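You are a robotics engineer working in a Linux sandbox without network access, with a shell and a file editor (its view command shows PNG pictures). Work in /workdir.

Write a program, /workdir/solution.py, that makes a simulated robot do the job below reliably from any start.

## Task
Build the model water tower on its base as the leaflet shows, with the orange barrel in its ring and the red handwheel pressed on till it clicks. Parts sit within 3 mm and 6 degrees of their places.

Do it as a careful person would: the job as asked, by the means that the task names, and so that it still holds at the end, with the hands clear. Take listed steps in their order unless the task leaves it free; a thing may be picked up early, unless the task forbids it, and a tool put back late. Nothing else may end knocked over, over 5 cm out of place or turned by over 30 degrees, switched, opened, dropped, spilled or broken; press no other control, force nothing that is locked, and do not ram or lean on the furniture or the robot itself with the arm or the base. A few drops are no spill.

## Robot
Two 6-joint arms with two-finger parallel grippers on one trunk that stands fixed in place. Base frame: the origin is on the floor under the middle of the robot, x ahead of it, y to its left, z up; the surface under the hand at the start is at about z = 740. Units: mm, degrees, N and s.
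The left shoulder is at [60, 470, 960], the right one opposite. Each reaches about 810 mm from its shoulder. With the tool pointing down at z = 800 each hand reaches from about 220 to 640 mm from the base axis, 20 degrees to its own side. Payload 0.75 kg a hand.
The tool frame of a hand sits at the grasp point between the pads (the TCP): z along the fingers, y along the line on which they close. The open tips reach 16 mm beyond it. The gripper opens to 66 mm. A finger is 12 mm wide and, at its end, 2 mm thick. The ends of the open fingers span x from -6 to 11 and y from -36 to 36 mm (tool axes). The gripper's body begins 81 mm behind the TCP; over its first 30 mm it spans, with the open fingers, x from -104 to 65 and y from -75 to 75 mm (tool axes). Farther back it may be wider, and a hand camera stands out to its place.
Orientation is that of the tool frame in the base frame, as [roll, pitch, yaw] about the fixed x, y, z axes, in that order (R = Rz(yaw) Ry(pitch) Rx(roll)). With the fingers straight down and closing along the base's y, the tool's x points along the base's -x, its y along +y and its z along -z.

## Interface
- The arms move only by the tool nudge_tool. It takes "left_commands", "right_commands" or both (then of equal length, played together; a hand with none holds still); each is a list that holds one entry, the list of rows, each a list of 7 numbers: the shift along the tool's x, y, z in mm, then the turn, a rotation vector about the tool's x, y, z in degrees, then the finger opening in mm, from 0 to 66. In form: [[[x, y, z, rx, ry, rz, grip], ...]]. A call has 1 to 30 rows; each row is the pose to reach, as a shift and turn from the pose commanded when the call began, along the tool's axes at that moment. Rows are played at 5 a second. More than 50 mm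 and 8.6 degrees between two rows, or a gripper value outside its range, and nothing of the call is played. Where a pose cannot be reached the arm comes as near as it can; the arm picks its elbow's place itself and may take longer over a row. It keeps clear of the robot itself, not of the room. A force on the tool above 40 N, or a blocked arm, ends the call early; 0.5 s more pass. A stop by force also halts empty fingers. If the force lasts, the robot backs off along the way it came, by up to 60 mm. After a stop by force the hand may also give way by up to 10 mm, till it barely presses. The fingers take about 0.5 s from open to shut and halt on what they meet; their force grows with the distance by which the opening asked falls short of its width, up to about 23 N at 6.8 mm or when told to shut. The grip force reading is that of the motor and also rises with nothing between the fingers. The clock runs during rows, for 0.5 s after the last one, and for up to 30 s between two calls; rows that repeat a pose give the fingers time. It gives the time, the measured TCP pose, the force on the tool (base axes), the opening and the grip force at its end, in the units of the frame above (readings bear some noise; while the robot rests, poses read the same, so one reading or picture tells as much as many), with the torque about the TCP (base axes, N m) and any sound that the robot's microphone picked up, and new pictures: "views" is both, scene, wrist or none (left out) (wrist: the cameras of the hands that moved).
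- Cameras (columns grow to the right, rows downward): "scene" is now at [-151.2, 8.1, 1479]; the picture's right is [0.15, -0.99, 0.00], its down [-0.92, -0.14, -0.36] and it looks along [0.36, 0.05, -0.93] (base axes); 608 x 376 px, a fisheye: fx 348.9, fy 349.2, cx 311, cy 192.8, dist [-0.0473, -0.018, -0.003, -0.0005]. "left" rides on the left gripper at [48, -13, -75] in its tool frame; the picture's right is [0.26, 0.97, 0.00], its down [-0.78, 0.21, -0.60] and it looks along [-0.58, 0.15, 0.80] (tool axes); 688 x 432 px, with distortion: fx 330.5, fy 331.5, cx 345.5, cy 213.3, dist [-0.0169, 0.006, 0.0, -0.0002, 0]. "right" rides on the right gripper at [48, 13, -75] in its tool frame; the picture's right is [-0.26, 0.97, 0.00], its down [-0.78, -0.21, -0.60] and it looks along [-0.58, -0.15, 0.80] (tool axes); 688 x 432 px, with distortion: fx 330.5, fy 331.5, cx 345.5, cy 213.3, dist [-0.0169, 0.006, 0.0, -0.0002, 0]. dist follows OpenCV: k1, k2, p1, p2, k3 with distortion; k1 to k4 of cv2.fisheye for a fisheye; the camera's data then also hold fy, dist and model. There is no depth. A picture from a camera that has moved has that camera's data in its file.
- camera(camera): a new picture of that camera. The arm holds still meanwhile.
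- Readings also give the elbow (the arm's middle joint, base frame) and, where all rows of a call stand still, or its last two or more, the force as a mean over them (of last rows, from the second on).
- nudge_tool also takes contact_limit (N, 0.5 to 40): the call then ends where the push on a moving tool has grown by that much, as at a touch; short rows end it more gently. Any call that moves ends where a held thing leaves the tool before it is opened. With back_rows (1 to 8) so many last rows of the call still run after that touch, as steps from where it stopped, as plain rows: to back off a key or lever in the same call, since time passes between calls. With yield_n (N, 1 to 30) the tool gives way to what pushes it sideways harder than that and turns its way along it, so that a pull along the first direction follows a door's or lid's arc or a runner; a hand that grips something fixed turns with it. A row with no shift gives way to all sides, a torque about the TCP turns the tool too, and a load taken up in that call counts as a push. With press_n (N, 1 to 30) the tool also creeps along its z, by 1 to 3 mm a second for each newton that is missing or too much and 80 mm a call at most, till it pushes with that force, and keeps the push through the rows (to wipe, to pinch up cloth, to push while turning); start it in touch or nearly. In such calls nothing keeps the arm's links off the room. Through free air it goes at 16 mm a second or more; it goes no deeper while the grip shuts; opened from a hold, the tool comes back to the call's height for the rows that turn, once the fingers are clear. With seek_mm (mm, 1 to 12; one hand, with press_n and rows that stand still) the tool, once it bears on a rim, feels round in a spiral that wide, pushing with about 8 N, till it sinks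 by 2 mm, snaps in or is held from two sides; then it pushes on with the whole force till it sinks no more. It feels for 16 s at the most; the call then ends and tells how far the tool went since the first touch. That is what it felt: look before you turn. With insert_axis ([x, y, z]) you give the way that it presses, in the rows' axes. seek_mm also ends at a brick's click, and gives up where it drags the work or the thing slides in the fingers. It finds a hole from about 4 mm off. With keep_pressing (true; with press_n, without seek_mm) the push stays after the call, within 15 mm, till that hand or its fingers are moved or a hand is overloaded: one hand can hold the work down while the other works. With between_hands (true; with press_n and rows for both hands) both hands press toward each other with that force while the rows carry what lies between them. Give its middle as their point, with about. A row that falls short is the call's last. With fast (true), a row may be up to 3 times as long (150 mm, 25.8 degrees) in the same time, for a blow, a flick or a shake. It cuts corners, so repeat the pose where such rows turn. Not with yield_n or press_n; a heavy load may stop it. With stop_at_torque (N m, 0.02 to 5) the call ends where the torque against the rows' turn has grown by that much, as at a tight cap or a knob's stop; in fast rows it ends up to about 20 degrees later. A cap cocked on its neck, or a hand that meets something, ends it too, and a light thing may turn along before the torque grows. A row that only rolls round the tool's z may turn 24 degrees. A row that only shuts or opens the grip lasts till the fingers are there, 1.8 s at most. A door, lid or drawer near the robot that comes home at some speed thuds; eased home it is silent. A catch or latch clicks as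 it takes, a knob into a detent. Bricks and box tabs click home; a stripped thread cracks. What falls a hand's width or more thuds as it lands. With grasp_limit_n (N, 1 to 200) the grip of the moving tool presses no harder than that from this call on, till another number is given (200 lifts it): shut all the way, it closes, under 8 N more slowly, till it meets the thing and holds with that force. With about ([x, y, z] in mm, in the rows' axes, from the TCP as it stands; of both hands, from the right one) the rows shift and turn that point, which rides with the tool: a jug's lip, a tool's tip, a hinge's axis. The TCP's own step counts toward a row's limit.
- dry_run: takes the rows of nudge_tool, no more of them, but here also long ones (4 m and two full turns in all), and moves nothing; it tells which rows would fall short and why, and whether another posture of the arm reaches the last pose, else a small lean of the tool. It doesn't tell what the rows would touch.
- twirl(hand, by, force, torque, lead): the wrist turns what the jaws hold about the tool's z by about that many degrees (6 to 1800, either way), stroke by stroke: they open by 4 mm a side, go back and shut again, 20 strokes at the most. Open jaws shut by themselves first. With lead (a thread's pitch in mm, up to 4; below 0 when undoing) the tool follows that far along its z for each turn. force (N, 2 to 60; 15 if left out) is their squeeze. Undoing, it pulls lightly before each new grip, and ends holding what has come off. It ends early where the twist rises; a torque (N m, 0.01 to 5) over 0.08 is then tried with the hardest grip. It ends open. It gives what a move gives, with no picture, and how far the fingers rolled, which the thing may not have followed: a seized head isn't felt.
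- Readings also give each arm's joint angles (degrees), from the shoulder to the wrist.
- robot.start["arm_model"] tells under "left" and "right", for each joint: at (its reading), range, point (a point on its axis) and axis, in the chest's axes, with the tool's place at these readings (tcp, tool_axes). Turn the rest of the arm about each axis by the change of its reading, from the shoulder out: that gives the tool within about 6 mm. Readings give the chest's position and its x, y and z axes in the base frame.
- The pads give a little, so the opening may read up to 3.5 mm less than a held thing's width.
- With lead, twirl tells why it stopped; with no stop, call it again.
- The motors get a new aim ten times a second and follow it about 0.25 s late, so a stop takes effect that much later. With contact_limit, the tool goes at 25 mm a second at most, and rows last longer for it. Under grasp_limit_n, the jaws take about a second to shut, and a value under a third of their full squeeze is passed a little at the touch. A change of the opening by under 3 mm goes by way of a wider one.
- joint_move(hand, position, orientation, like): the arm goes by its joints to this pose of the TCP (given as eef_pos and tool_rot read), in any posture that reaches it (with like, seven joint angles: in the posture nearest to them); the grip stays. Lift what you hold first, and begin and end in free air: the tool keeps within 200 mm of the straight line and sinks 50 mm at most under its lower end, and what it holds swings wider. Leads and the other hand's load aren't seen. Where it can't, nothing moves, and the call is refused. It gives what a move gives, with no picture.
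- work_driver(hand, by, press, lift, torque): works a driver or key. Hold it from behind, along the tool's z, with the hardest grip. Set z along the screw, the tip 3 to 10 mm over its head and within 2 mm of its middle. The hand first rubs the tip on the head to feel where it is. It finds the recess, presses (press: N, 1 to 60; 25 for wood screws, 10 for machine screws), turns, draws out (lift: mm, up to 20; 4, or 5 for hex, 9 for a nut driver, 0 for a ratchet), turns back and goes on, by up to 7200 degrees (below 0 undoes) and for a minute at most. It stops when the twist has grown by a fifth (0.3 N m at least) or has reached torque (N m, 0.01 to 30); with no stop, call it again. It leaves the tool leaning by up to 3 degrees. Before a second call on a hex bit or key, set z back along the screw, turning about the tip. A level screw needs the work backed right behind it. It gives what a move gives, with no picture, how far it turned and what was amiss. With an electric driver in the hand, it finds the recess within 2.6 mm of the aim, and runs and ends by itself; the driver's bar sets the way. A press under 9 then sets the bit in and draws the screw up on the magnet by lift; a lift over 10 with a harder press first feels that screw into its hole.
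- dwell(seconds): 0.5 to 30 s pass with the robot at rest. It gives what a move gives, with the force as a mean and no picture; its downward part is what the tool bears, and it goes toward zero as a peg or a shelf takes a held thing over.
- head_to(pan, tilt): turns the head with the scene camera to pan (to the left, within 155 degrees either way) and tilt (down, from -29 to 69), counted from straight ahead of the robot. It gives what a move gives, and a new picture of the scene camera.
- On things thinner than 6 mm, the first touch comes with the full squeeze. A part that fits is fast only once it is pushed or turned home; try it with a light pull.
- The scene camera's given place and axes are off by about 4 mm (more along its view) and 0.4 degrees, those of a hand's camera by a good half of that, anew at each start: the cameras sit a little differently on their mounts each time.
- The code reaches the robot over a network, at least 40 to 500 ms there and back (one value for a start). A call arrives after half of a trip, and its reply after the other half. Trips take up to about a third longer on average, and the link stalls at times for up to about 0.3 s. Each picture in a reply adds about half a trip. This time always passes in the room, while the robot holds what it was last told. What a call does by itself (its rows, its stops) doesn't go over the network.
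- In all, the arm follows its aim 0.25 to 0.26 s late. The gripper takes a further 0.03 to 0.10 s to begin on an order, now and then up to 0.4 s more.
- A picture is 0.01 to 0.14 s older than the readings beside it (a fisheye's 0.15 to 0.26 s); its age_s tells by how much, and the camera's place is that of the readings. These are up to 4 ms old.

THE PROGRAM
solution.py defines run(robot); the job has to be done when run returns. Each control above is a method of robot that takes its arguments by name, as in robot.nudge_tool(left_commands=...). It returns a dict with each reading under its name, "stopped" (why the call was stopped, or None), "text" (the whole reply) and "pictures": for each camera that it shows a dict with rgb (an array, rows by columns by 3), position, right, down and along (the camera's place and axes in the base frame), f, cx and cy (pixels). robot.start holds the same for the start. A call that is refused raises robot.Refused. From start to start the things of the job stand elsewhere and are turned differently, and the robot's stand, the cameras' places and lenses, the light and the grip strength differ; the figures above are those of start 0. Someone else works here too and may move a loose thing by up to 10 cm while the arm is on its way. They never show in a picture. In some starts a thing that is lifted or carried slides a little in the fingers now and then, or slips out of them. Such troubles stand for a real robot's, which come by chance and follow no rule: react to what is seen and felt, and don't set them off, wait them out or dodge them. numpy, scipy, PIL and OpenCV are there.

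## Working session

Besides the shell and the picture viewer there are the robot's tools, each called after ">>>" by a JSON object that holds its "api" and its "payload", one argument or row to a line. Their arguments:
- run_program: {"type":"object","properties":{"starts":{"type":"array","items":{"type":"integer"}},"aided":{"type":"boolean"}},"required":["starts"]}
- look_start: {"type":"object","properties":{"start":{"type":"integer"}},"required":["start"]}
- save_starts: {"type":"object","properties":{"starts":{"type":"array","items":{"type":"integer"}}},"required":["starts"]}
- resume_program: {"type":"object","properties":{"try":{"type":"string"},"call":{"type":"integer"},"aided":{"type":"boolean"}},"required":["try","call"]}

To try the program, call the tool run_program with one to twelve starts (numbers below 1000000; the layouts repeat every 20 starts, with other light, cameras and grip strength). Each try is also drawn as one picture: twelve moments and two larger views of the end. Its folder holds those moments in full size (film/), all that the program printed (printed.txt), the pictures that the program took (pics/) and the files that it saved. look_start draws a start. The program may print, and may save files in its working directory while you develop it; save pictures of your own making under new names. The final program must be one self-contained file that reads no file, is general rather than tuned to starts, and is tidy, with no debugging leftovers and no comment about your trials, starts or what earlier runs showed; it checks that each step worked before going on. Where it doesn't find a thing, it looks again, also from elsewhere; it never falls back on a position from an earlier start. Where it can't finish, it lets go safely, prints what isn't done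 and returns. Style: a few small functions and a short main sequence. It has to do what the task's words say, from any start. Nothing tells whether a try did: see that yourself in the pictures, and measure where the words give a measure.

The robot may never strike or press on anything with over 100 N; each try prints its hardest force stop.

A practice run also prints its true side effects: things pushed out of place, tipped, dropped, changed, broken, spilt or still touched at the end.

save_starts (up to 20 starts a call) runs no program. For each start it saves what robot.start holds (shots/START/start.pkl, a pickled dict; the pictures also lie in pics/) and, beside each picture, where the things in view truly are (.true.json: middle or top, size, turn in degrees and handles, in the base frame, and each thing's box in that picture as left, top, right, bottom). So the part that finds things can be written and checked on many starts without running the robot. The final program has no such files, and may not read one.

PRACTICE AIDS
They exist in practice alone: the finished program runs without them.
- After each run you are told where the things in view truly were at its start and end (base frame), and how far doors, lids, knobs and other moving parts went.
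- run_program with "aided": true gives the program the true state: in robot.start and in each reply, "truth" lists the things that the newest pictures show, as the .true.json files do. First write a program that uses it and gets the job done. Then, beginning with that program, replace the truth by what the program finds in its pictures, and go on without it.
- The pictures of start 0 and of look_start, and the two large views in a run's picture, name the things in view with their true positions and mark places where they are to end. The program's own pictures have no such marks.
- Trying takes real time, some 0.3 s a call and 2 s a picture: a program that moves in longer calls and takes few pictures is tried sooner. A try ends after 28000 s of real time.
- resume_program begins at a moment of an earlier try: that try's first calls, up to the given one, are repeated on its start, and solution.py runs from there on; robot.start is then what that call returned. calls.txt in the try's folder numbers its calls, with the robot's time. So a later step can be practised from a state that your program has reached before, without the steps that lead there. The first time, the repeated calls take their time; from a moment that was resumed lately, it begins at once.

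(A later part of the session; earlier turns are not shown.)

```bash
cd /workdir; ls -R runs/003_start4; head -c 6000 runs/003_start4/printed.txt; cat runs/003_start4/calls.txt
```

```text
runs/003_start4:
calls.txt
film
film.png
pics
printed.txt
solution.py

runs/003_start4/film:
00_0s.png
01_0s.png
02_1s.png
03_1s.png
04_1s.png
05_8s.png
06_8s.png
07_13s.png
08_13s.png
09_13s.png
10_13s.png
11_13s.png

runs/003_start4/pics:
000_left.json
000_left.png
000_right.json
000_right.png
000_scene.json
000_scene.png
001_scene.json
001_scene.png
003_right.json
003_right.png
004_right.json
004_right.png
008_right.json
008_right.png
010_right.json
010_right.png
/workdir/runs/003_start4 ['.link', 'solution.py', 'printed.txt', 'pics'] True 2 3.13.15 (main, Aug  5 2026, 12:25:43) [GCC 15.3.0]
['Refused', 'start']
{'name': 'tower base', 'centre': [498.0, -5.0, 759.0], 'size': [201.0, 147.0, 39.0], 'yaw': -8.0, 'tilt': 0, 'foot_top_z': [740.0, 779.0]}
{'name': 'tower leg', 'centre': [587.0, 319.0, 805.0], 'size': [16.0, 16.0, 114.0], 'yaw': -93.0, 'tilt': 0, 'foot_top_z': [748.0, 862.0]}
{'name': 'tower leg', 'centre': [584.0, 266.0, 805.0], 'size': [16.0, 16.0, 114.0], 'yaw': -93.0, 'tilt': 0, 'foot_top_z': [748.0, 862.0]}
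{'name': 'tower leg', 'centre': [581.0, 213.0, 805.0], 'size': [16.0, 16.0, 114.0], 'yaw': -93.0, 'tilt': 0, 'foot_top_z': [748.0, 862.0]}
{'name': 'tower leg', 'centre': [578.0, 160.0, 805.0], 'size': [16.0, 16.0, 114.0], 'yaw': -93.0, 'tilt': 0, 'foot_top_z': [748.0, 862.0]}
{'name': 'grey brace frame', 'centre': [411.0, -187.0, 756.0], 'size': [88.0, 88.0, 18.0], 'yaw': -173.0, 'tilt': 7, 'foot_top_z': [740.0, 772.0]}
{'name': 'tower platform', 'centre': [547.0, -273.0, 766.0], 'size': [104.0, 117.0, 22.0], 'yaw': 75.0, 'tilt': 6, 'foot_top_z': [748.0, 784.0]}
{'name': 'blue standpipe', 'centre': [511.0, 304.0, 816.0], 'size': [10.0, 10.0, 137.0], 'yaw': -93.0, 'tilt': 0, 'foot_top_z': [748.0, 885.0]}
{'name': 'yellow model ladder', 'centre': [509.0, 203.0, 815.0], 'size': [22.0, 4.0, 135.0], 'yaw': -93.0, 'tilt': 3, 'foot_top_z': [748.0, 883.0]}
{'name': 'green tank section', 'centre': [447.0, -501.0, 761.0], 'size': [56.0, 56.0, 43.0], 'yaw': 79.0, 'tilt': 0, 'foot_top_z': [740.0, 783.0]}
{'name': 'cream tank section', 'centre': [353.0, -414.0, 761.0], 'size': [56.0, 56.0, 43.0], 'yaw': 2.0, 'tilt': 0, 'foot_top_z': [740.0, 783.0]}
{'name': 'red tank roof', 'centre': [543.0, -478.0, 765.0], 'size': [60.0, 60.0, 41.0], 'yaw': -145.0, 'tilt': 9, 'foot_top_z': [738.0, 791.0]}
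{'name': 'orange model barrel', 'centre': [343.0, 202.0, 756.0], 'size': [22.0, 22.0, 32.0], 'yaw': -165.0, 'tilt': 0, 'foot_top_z': [740.0, 772.0]}
{'name': 'red handwheel', 'centre': [399.0, 133.0, 750.0], 'size': [28.0, 28.0, 12.0], 'yaw': 87.0, 'tilt': 39, 'foot_top_z': [737.0, 764.0]}
{'name': 'tank board', 'centre': [512.0, -311.0, 748.0], 'size': [280.0, 250.0, 16.0], 'yaw': -90.0, 'tilt': 0, 'foot_top_z': [740.0, 756.0]}
{'name': 'rusty roadside barrier', 'centre': [655.0, 813.0, 752.0], 'size': [144.0, 36.0, 24.0], 'yaw': -86.0, 'tilt': 0, 'foot_top_z': [740.0, 764.0]}
time_s: 1.4
left_eef_pos: [354.4, 681.0, 994.9]
left_tool_rot: [-178.8, -1.7, -179.9]
left_contact_force: [0.1, -0.1, 0.7]
left_torque: [-0.01, 0.08, 0.01]
left_gripper_width: 66.0
left_gripper_force: 0.1
left_joint angles: [-35.7, 3.1, 0.0, 98.7, 0.0, 80.3, -35.6]
left_elbow: [122.2, 514.0, 1256.0]
right_eef_pos: [469.2, -337.7, 995.4]
right_tool_rot: [-179.9, -0.6, 180.0]
right_contact_force: [-1.4, -0.7, -1.3]
right_torque: [0.01, -0.13, 0.01]
right_gripper_width: 66.0
right_gripper_force: 0.0
right_joint angles: [17.9, 14.9, 0.0, 82.6, 0.1, 83.1, 17.8]
right_elbow: [188.1, -429.0, 1235.0]
chest position: [0.0, 0.1, 960.0]
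chest axes: [[1.0, 0.0, 0.0], [0.0, 1.0, 0.0], [0.0, 0.0, 1.0]]
head pan, tilt: [0.0, 44.9]
[560, -120, 1000] [-180.0, 40.00000000000001, -170.0]
time_s: 3.3
left_eef_pos: [354.3, 681.1, 994.9]
left_tool_rot: [-178.7, -1.7, -179.9]
left_contact_force: [0.1, -0.2, 0.9]
left_torque: [-0.01, 0.08, -0.01]
left_gripper_width: 66.0
left_gripper_force: 0.2
left_joint angles: [-35.7, 3.1, 0.0, 98.8, 0.0, 80.3, -35.6]
left_elbow: [122.2, 514.0, 1256.0]
right_eef_pos: [557.4, -123.8, 990.5]
right_tool_rot: [-179.2, 38.5, -169.8]
right_contact_force: [-5.1, -3.4, -0.7]
right_torque: [-0.05, 0.07, -0.05]
right_gripper_width: 66.0
right_gripper_force: 0.0
right_joint angles: [41.1, 29.8, 0.0, 68.7, -25.4, 50.5, 42.0]
right_elbow: [211.0, -337.9, 1191.0]
chest position: [0.0, 0.1, 960.0]
chest axes: [[1.0, 0.0, 0.0], [0.0, 1.0, 0.0], [0.0, 0.0, 1.0]]
head pan, tilt: [0.0, 45.0]
taken
{'stopped': None, 'taken': ''}
time_s: 5.5
left_eef_pos: [354.3, 681.1, 994.8]
left_tool_rot: [-178.7, -1.7, -179.9]
left_contact_force: [0.2, 0.6, -0.6]
left_mean force: [0.17, -0.13, 0.12]
left_torque: [-0.03, 0.07, 0.02]
left_gripper_width: 66.0
left_gripper_force: 0.1
left_joint angles: [-35.7, 3.1, 0.0, 98.8, 0.0, 80.2, -35.6]
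left_elbow: [122.2, 514.0, 1256.0]
right_eef_pos: [558.8, -121.6, 991.7]
right_tool_rot: [-179.5, 39.0, -169.8]
right_contact_force: [-4.8, -5.1, -1.0]
right_mean force: [-4.01, -3.83, -0.53]
right_torque: [0.03, -0.05, -0.02]
right_gripper_width: 0.0
right_gripper_force: 17.5
right_joint angles: [41.2, 29.8, 0.0, 68.5, -25.6, 50.0, 42.1]
right_elbow: [211.0, -337.9, 1191.0]
right joints allow a turn about the tool's z of: [130.0, -210.0]
chest position: [0.0, 0.1, 960.0]
chest axes: [[1.0, 0.0, 0.0], [0.0, 1.0, 0.0], [0.0, 0.0, 1.0]]
head pan, tilt: [0.0, 45.0]
refused it found no way there; nothing moved
[680, -130, 920] [-180.0, 40.00000000000001, -170.0]
time_s: 7.9
left_eef_pos: [354.2, 681.2, 994.8]
left_tool_rot: [-178.7, -1.6, -179.9]
left_contact_force: [0.1, 0.4, 0.4]
left_torque: [0.0, 0.04, 0.01]
left_gripper_width: 66.0
left_gripper_force: 0.0
left_joint angles: [-35.7, 3.1, 0.0, 98.8, 0.1, 80.2, -35.6]
left_elbow: [122.2, 514.0, 1256.0]
right_eef_pos: [676.9, -130.1, 909.4]
right_tool_rot: [-179.5, 38.9, -169.8]
right_contact_force: [-9.6, -5.4, -1.5]
right_torque: [-0.04, -0.07, 0.05]
right_gripper_width: 0.0
right_gripper_force: 18.2
right_joint angles: [32.9, 58.9, 0.0, 30.9, -17.8, 55.1, 28.5]
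right_elbow: [301.0, -313.9, 1064.1]
chest position: [0.0, 0.1, 960.0]
chest axes: [[1.0, 0.0, 0.0], [0.0, 1.0, 0.0], [0.0, 0.0, 1.0]]
head pan, tilt: [0.0, 45.0]
[660, -130, 860] [-180.0, 34.999999999999986, -170.0]
time_s: 9.8
left_eef_pos: [354.2, 681.3, 994.8]
left_tool_rot: [-178.7, -1.6, -179.9]
left_contact_force: [0.1, 0.2, 0.6]
left_torque: [-0.02, 0.07, 0.02]
left_gripper_width: 66.0
left_gripper_force: 0.0
left_joint angles: [-35.7, 3.1, 0.0, 98.8, 01 1.4 s head_to
2 3.3 s joint_move
3 3.6 s camera
4 5.5 s nudge_tool
5 7.9 s joint_move
6 8.3 s camera
7 9.8 s joint_move
8 10.2 s camera
```

View /workdir/runs/003_start4/film.png

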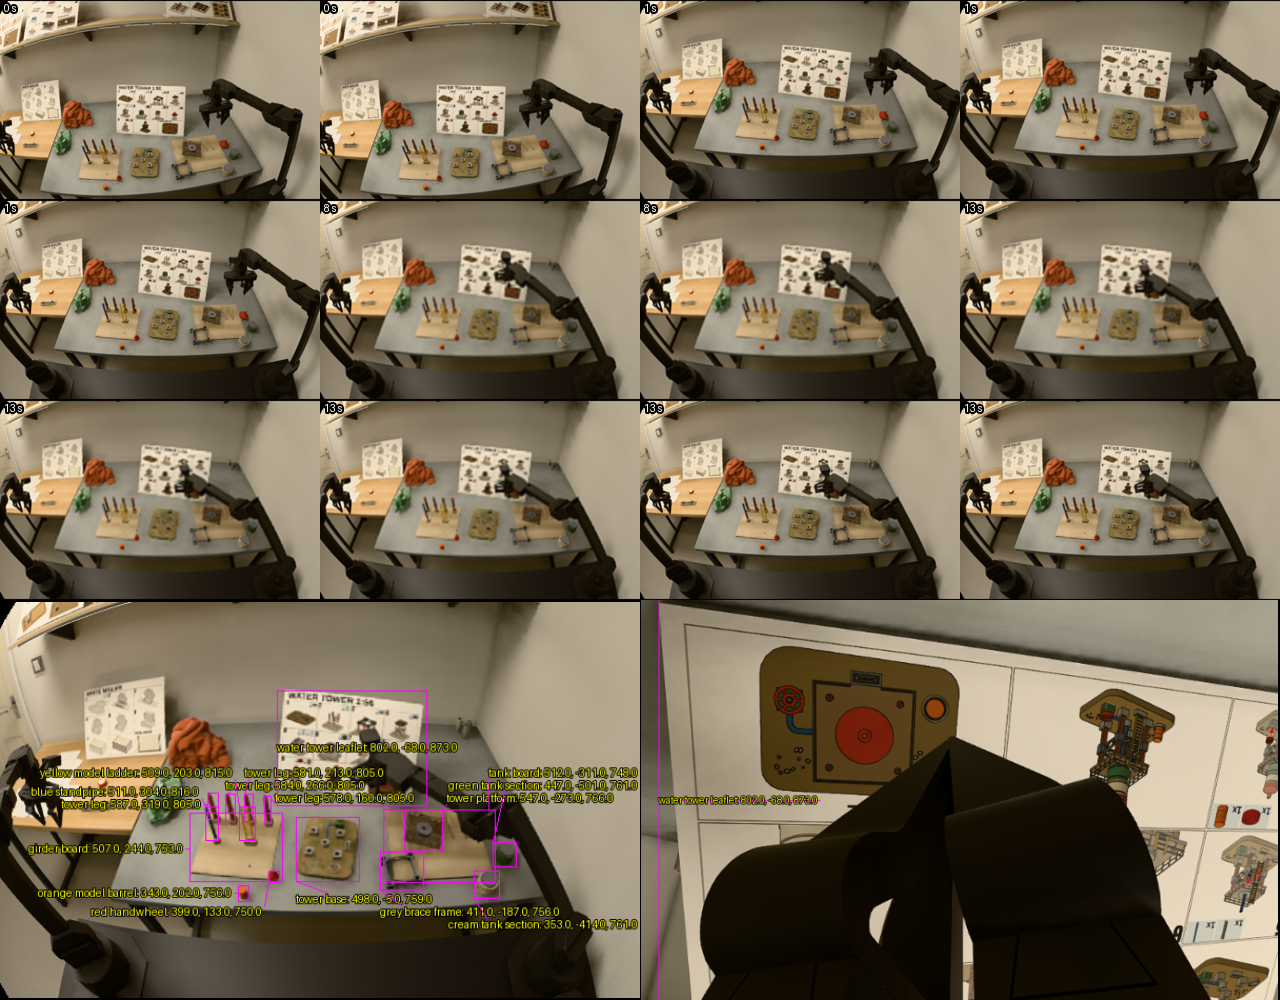

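```bash
cd /workdir; cat > dev/kin0.py <<'EOF'
import numpy as np
from scipy.spatial.transform import Rotation as Rot
def rpy(R): return Rot.from_matrix(R).as_euler('xyz',degrees=True).tolist()
def rot(v): return Rot.from_rotvec(v,degrees=True).as_matrix()
D=np.diag([-1.,1,-1])
def ori(yaw,lean,spin=0):
    return rot([0,0,yaw])@rot([0,-lean,0])@D@rot([0,0,spin])
class Kin:
    def __init__(s,start,h):
        m=start['arm_model'][h]; s.m=m
        s.idx=[0,1,3,4,5,6]
        s.c=np.array(start['chest position']); 
        s.at=np.array(m['at'])[s.idx]; s.rng=np.array(m['range'])[s.idx]
        s.pt=np.array(m['point'])[s.idx]+s.c; s.ax=np.array(m['axis'])[s.idx]
        s.ax/=np.linalg.norm(s.ax,axis=1)[:,None]
        s.p=np.array(m['tcp'])+s.c; s.R=Rot.from_matrix(np.array(m['tool_axes']).T).as_matrix()
    def fk(s,q):
        R=np.eye(3);t=np.zeros(3);P=[];A=[]
        for i in range(6):
            P.append(R@s.pt[i]+t);A.append(R@s.ax[i])
            r=rot(s.ax[i]*(q[i]-s.at[i])); t=t+R@(s.pt[i]-r@s.pt[i]); R=R@r
        return R@s.p+t,R@s.R,np.array(P),np.array(A)
    def ik(s,p,R,q=None):
        q=np.array(s.at if q is None else q,float)
        for it in range(60):
            pp,RR,P,A=s.fk(q)
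            e=np.r_[p-pp,200*Rot.from_matrix(R@RR.T).as_rotvec()]
            if np.linalg.norm(e)<.05: break
            J=np.vstack([np.cross(A,pp-P).T,200*A.T])
            dq=np.degrees(np.linalg.solve(J.T@J+30*np.eye(6),J.T@e))
            dq*=min(1,15/np.abs(dq).max())
            q=np.clip(q+dq,s.rng[:,0],s.rng[:,1])
        return q,np.linalg.norm(e)
EOF
python3 -c "
import sys;sys.path.insert(0,'dev')
from kin0 import *
import pickle
np.set_printoptions(precision=2,suppress=True)
d=pickle.load(open('shots/4/start.pkl','rb'))
for h in 'left','right':
  k=Kin(d,h)
  print(k.fk(np.zeros(6)))
k=Kin(d,'right')
print(k.fk([41.1, 29.8, 68.7, -25.4, 50.5, 42.0])[0], [557.4, -123.8, 990.5])
print(k.fk([33.2, 60.0, 40.3, -17.4, 50.1, 30.7])[0], [657.9, -133.5, 837.8])
for p,l,y in [([680,-130,1000],40,10),([680,-20,920],40,15),([650,-20,870],35,15),([640,50,890],40,25),([660,-130,860],35,10)]:
    print(p,k.ik(np.array(p),ori(y,l)))
"
```

```text
(array([ 119.38,  470.17, 1759.67]), array([[ 1.,  0., -0.],
       [-0.,  1.,  0.],
       [ 0., -0.,  1.]]), array([[  60.  ,  470.1 ,  911.9 ],
       [  60.  ,  470.1 ,  960.  ],
       [ 119.58,  470.11, 1259.99],
       [ 119.55,  470.09, 1459.92],
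       [ 119.52,  470.15, 1559.95],
       [ 119.51,  470.16, 1664.71]]), array([[ 0.,  0., -1.],
       [ 0.,  1.,  0.],
       [ 0.,  1., -0.],
       [ 0.,  0., -1.],
       [ 0.,  1., -0.],
       [ 0., -0., -1.]]))
(array([ 119.5 , -469.81, 1759.63]), array([[ 1., -0., -0.],
       [ 0.,  1.,  0.],
       [ 0., -0.,  1.]]), array([[  60.  , -469.9 ,  911.9 ],
       [  60.  , -469.9 ,  960.  ],
       [ 119.59, -469.9 , 1259.96],
       [ 119.51, -469.89, 1459.96],
       [ 119.58, -469.92, 1559.92],
       [ 119.58, -469.86, 1664.62]]), array([[ 0.,  0.,  1.],
       [-0.,  1.,  0.],
       [-0.,  1., -0.],
       [ 0., -0.,  1.],
       [ 0.,  1., -0.],
       [ 0.,  0.,  1.]]))
[ 557.52 -123.56  989.95] [557.4, -123.8, 990.5]
[ 657.97 -133.28  838.04] [657.9, -133.5, 837.8]
[680, -130, 1000] (array([ 32.73,  54.97,  22.63, -15.46,  64.97,  24.21]), np.float64(11.398957034673533))
[680, -20, 920] (array([ 39.91,  62.57,  24.79, -17.19,  53.64,  28.71]), np.float64(45.12735419647447))
[650, -20, 870] (array([ 41.21,  70.  ,   2.  , -14.75,  68.56,  26.85]), np.float64(71.0342806711712))
[640, 50, 890] (array([ 45.08,  70.  ,   2.  , -12.67,  62.28,  20.69]), np.float64(82.70721931999991))
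[660, -130, 860] (array([ 33.29,  58.14,  40.31, -17.17,  50.13,  30.59]), np.float64(0.0016241572695721495))
```

```bash
cd /workdir; grep -h -o '{"name": "water tower leaflet[^}]*}' shots/13/pics/*scene.true.json; grep -h -o '{"name": "girder[^}]*}' shots/13/pics/*scene.true.json; cat > solution.py <<'EOF'
import sys; sys.path.insert(0,'/workdir/dev')
from kin0 import *
def run(robot):
    K={h:Kin(robot.start,h) for h in('left','right')}
    def pose(h,p,lean,yaw,spin=0):
        R=ori(yaw,lean,spin)
        try:
            r=robot.joint_move(hand=h,position=list(map(float,p)),orientation=rpy(R))
            robot.dwell(seconds=0.5)
            robot.camera(camera=h)
        except robot.Refused as e: print('refused',p,e)
    pose('right',[300,-400,1050],0,0)
    for y in (200,130,60,-10):
        for z,x in ((1030,655),(960,635),(905,610)):
            pose('left',[x if y>0 else x-20,y,z],42,-12)
        pose('left',[560,y,1030],42,-12)
    pose('left',[300,400,1050],0,0)
    for y in (-50,-100):
        for z,x in ((1030,645),(960,625),(905,600)):
            pose('right',[x,y,z],42,15)
        pose('right',[560,y,1030],42,12)
EOF
```

```text
{"name": "water tower leaflet", "centre": [682.0, 73.0, 873.0], "size": [420.0, 193.0, 265.0], "yaw": -85.0, "tilt": 0, "foot_top_z": [740.0, 1005.0], "box": [256, 153, 400, 257]}
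{"name": "girder board", "centre": [405.0, 240.0, 753.0], "size": [220.0, 220.0, 26.0], "yaw": -90.0, "tilt": 0, "foot_top_z": [740.0, 766.0], "box": [202, 259, 301, 336]}
```

>>> {"api": "run_program", "payload": {
  "starts": [13]
}}

```text
start 13: the program ran to its end; ended at 53 s after 66 calls; force stops 0; side effects: none; picture: runs/004_start13/film.png
truly, at the start (base frame, mm): tower base middle [340.0, -18.0, 759.0], turned -180.0 degrees; tower leg middle [480.0, 320.0, 805.0], turned -90.0 degrees; tower leg middle [480.0, 267.0, 805.0], turned -90.0 degrees; tower leg middle [480.0, 214.0, 805.0], turned -90.0 degrees; tower leg middle [480.0, 161.0, 805.0], turned -90.0 degrees; grey brace frame middle [465.0, -240.0, 765.0], turned -90.0 degrees; tower platform middle [503.0, -459.0, 760.0], turned -143.0 degrees; blue standpipe middle [405.0, 300.0, 816.0], turned -90.0 degrees; yellow model ladder middle [409.0, 200.0, 815.0], turned -90.0 degrees; green tank section middle [368.0, -183.0, 769.0], turned -28.0 degrees; cream tank section middle [589.0, -274.0, 761.0], turned 55.0 degrees; red tank roof middle [314.0, -357.0, 768.0], turned -32.0 degrees; orange model barrel middle [535.0, 304.0, 751.0], turned -92.0 degrees; red handwheel middle [325.0, 90.0, 746.0], turned -102.0 degrees; girder board middle [405.0, 240.0, 753.0], turned -90.0 degrees; water tower leaflet middle [682.0, 73.0, 873.0], turned -85.0 degrees
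truly, at the end (base frame, mm): tower base middle [340.0, -18.0, 759.0], turned -180.0 degrees; tower leg middle [480.0, 320.0, 805.0], turned -90.0 degrees; tower leg middle [480.0, 267.0, 805.0], turned -90.0 degrees; tower leg middle [480.0, 214.0, 805.0], turned -90.0 degrees; tower leg middle [480.0, 161.0, 805.0], turned -90.0 degrees; grey brace frame middle [465.0, -240.0, 765.0], turned -90.0 degrees; tower platform middle [503.0, -459.0, 760.0], turned -143.0 degrees; blue standpipe middle [405.0, 300.0, 816.0], turned -90.0 degrees; yellow model ladder middle [409.0, 200.0, 815.0], turned -90.0 degrees; green tank section middle [368.0, -183.0, 769.0], turned -28.0 degrees; cream tank section middle [589.0, -274.0, 761.0], turned 55.0 degrees; red tank roof middle [314.0, -357.0, 768.0], turned -32.0 degrees; orange model barrel middle [535.0, 304.0, 751.0], turned -92.0 degrees; red handwheel middle [325.0, 90.0, 746.0], turned -102.0 degrees; water tower leaflet middle [682.0, 73.0, 873.0], turned -85.0 degrees; girder board middle [405.0, 240.0, 753.0], turned -90.0 degrees
refused [655, 60, 1030] it found no way there; nothing moved
refused [635, -10, 1030] it found no way there; nothing moved
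refused [615, -10, 960] it found no way there; nothing moved
refused [590, -10, 905] it found no way there; nothing moved
refused [560, -10, 1030] it found no way there; nothing moved
refused [645, -50, 1030] it found no way there; nothing moved
```

```bash
cd /workdir; cat > dev/mont.py <<'EOF'
import sys,cv2,numpy as np,os
# usage: mont.py out cols scale flip files...
out,cols,sc,flip=sys.argv[1],int(sys.argv[2]),float(sys.argv[3]),int(sys.argv[4])
ims=[]
for f in sys.argv[5:]:
    im=cv2.imread(f)
    if flip: im=im[::-1,::-1].copy()
    im=cv2.resize(im,None,fx=sc,fy=sc,interpolation=cv2.INTER_CUBIC if sc>1 else cv2.INTER_AREA)
    cv2.putText(im,os.path.basename(f)[:-4],(5,16),0,.55,(0,255,255),2)
    ims.append(im)
H=max(i.shape[0] for i in ims);W=max(i.shape[1] for i in ims)
ims=[cv2.copyMakeBorder(i,0,H-i.shape[0],0,W-i.shape[1],0) for i in ims]
while len(ims)%cols: ims.append(ims[0]*0)
cv2.imwrite(out,np.vstack([np.hstack(ims[i:i+cols]) for i in range(0,len(ims),cols)]))
EOF
ls runs/004_start13/pics/*.png | wc -l; python3 dev/mont.py dev/v/a.png 4 0.5 1 $(ls runs/004_start13/pics/*.png | grep -v 000_)
```

```text
23
```

View /workdir/dev/v/a.png

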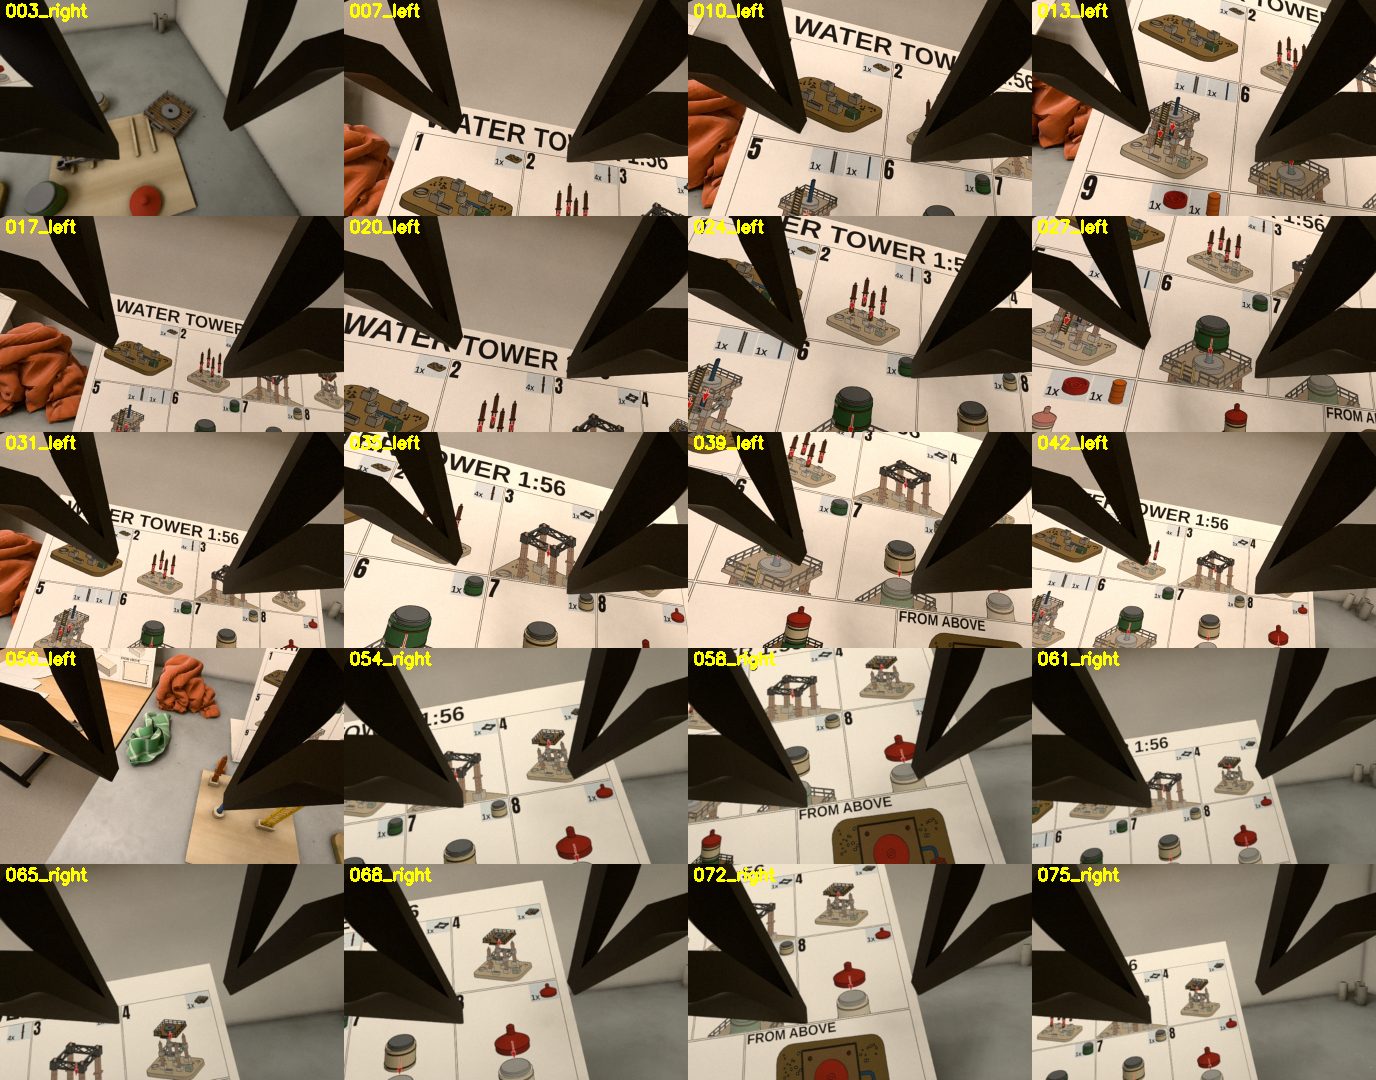

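```bash
cd /workdir; python3 -c "
import cv2,numpy as np
P='runs/004_start13/pics/'
def crop(n,x0,y0,x1,y1):
    im=cv2.imread(P+n+'.png')[::-1,::-1][y0:y1,x0:x1]
    s=460/max(im.shape[:2]); im=cv2.resize(im,None,fx=s,fy=s,interpolation=cv2.INTER_CUBIC)
    return cv2.copyMakeBorder(im,0,460-im.shape[0],0,460-im.shape[1],0)
a=[crop('013_left',190,0,430,160),crop('024_left',260,90,440,270),crop('039_left',340,10,540,190),crop('068_right',230,90,410,270),crop('013_left',160,160,380,380),crop('027_left',240,170,440,370)]
cv2.imwrite('dev/v/a.png',np.vstack([np.hstack(a[:3]),np.hstack(a[3:])]))
"; cat > solution.py <<'EOF'
import sys; sys.path.insert(0,'/workdir/dev')
from kin0 import *
def run(robot):
    def pose(h,p,lean,yaw,spin=0):
        R=ori(yaw,lean,spin)
        try:
            r=robot.joint_move(hand=h,position=list(map(float,p)),orientation=rpy(R))
            robot.dwell(seconds=0.5)
            robot.camera(camera=h)
        except robot.Refused as e: print('refused',p,e)
    pose('right',[300,-400,1050],0,0)
    pose('left',[600,220,1000],30,-12)
    pose('left',[640,220,930],30,-12)
    pose('left',[630,215,875],22,-12)
    pose('left',[620,215,850],22,-12)
    pose('left',[600,90,860],25,-12)
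    pose('left',[600,90,830],28,-12)
    pose('left',[600,90,1000],28,-12)
    pose('left',[300,400,1050],0,0)
    pose('right',[560,-80,1000],28,15)
    pose('right',[600,-60,850],30,15)
    pose('right',[590,-60,950],30,15)
    # base
    pose('right',[330,-30,900],0,0)
    pose('right',[310,-20,850],0,0)
    pose('right',[310,-20,830],0,45)
    pose('right',[340,-20,880],25,45,180)
    pose('right',[360,-20,840],25,45,180)
    pose('right',[340,-70,830],0,90)
    pose('right',[300,-50,800],30,45)
    pose('right',[300,-300,1000],0,0)
    # parts
    pose('right',[465,-240,830],0,0)
    pose('right',[440,-240,810],20,0)
    pose('right',[490,-459,840],0,0)
    pose('right',[460,-459,800],25,0)
    pose('right',[460,-459,900],25,0)
    pose('right',[580,-274,830],10,20)
    pose('right',[550,-284,790],35,20)
    pose('right',[400,-300,900],0,20)
    pose('right',[300,-360,820],0,20)
    pose('right',[350,-190,830],0,20)
    pose('right',[300,-400,1050],0,0)
    pose('left',[370,250,950],0,0)
    pose('left',[350,250,900],25,0)
    pose('left',[360,200,880],25,0)
    pose('left',[350,300,850],30,0)
    pose('left',[350,200,830],30,0)
    pose('left',[320,100,810],0,0)
    pose('left',[300,100,780],10,-20)
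    pose('left',[300,100,950],10,-20)
    pose('left',[450,110,900],20,20)
    pose('left',[450,200,1000],0,0)
    pose('left',[500,400,850],0,-70)
    pose('left',[500,400,1000],0,-70)
EOF
```

```text
(no output)
```

View /workdir/dev/v/a.png

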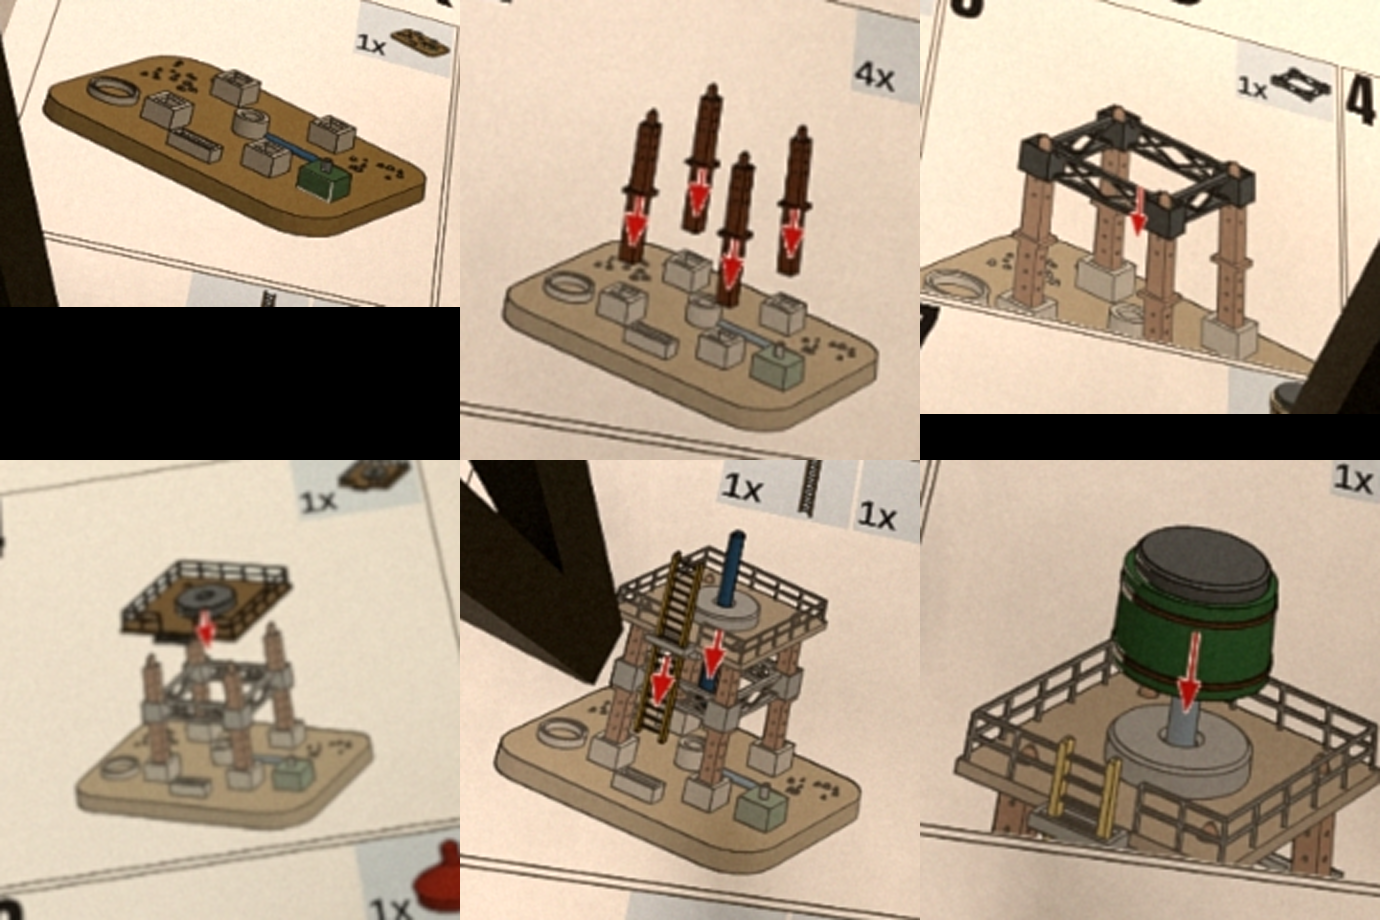

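>>> {"api": "run_program", "payload": {
  "starts": [13]
}}

```text
start 13: the program ran to its end; ended at 114 s after 127 calls; force stops 0; side effects: none; picture: runs/005_start13/film.png
truly, at the start (base frame, mm): tower base middle [340.0, -18.0, 759.0], turned -180.0 degrees; tower leg middle [480.0, 320.0, 805.0], turned -90.0 degrees; tower leg middle [480.0, 267.0, 805.0], turned -90.0 degrees; tower leg middle [480.0, 214.0, 805.0], turned -90.0 degrees; tower leg middle [480.0, 161.0, 805.0], turned -90.0 degrees; grey brace frame middle [465.0, -240.0, 765.0], turned -90.0 degrees; tower platform middle [503.0, -459.0, 760.0], turned -143.0 degrees; blue standpipe middle [405.0, 300.0, 816.0], turned -90.0 degrees; yellow model ladder middle [409.0, 200.0, 815.0], turned -90.0 degrees; green tank section middle [368.0, -183.0, 769.0], turned -28.0 degrees; cream tank section middle [589.0, -274.0, 761.0], turned 55.0 degrees; red tank roof middle [314.0, -357.0, 768.0], turned -32.0 degrees; orange model barrel middle [535.0, 304.0, 751.0], turned -92.0 degrees; red handwheel middle [325.0, 90.0, 746.0], turned -102.0 degrees; girder board middle [405.0, 240.0, 753.0], turned -90.0 degrees; water tower leaflet middle [682.0, 73.0, 873.0], turned -85.0 degrees
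truly, at the end (base frame, mm): tower base middle [324.0, 6.0, 759.0], turned 173.0 degrees; tower leg middle [480.0, 320.0, 805.0], turned -90.0 degrees; tower leg middle [480.0, 267.0, 805.0], turned -90.0 degrees; tower leg middle [480.0, 214.0, 805.0], turned -90.0 degrees; tower leg middle [480.0, 161.0, 805.0], turned -90.0 degrees; grey brace frame middle [464.0, -240.0, 765.0], turned -90.0 degrees; tower platform middle [503.0, -459.0, 760.0], turned -143.0 degrees; blue standpipe middle [405.0, 300.0, 816.0], turned -90.0 degrees; yellow model ladder middle [409.0, 200.0, 815.0], turned -90.0 degrees; green tank section middle [368.0, -183.0, 769.0], turned -28.0 degrees; cream tank section middle [589.0, -274.0, 761.0], turned 55.0 degrees; red tank roof middle [314.0, -357.0, 768.0], turned -32.0 degrees; orange model barrel middle [535.0, 304.0, 751.0], turned -92.0 degrees; red handwheel middle [325.0, 93.0, 746.0], turned -106.0 degrees; green rag middle [577.0, 526.0, 761.0], its own corners [[582.0, 586.0, 742.0], [495.0, 551.0, 742.0], [652.0, 547.0, 764.0], [679.0, 538.0, 741.0]], 24% lying open; girder board middle [405.0, 240.0, 753.0], turned -90.0 degrees
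refused [600, 90, 1000] it found no way there; nothing moved
```

```bash
cd /workdir; F=($(ls runs/005_start13/pics/*.png | grep -v 000_)); echo ${#F[@]}; python3 dev/mont.py dev/v/a.png 2 1 1 ${F[@]:2:5} ${F[@]:9:1};  python3 dev/mont.py dev/v/b.png 2 1 1 ${F[@]:11:6}; python3 dev/mont.py dev/v/c.png 2 1 1 ${F[@]:19:8};  python3 dev/mont.py dev/v/d.png 2 1 1 ${F[@]:30:8}
```

```text
42
```

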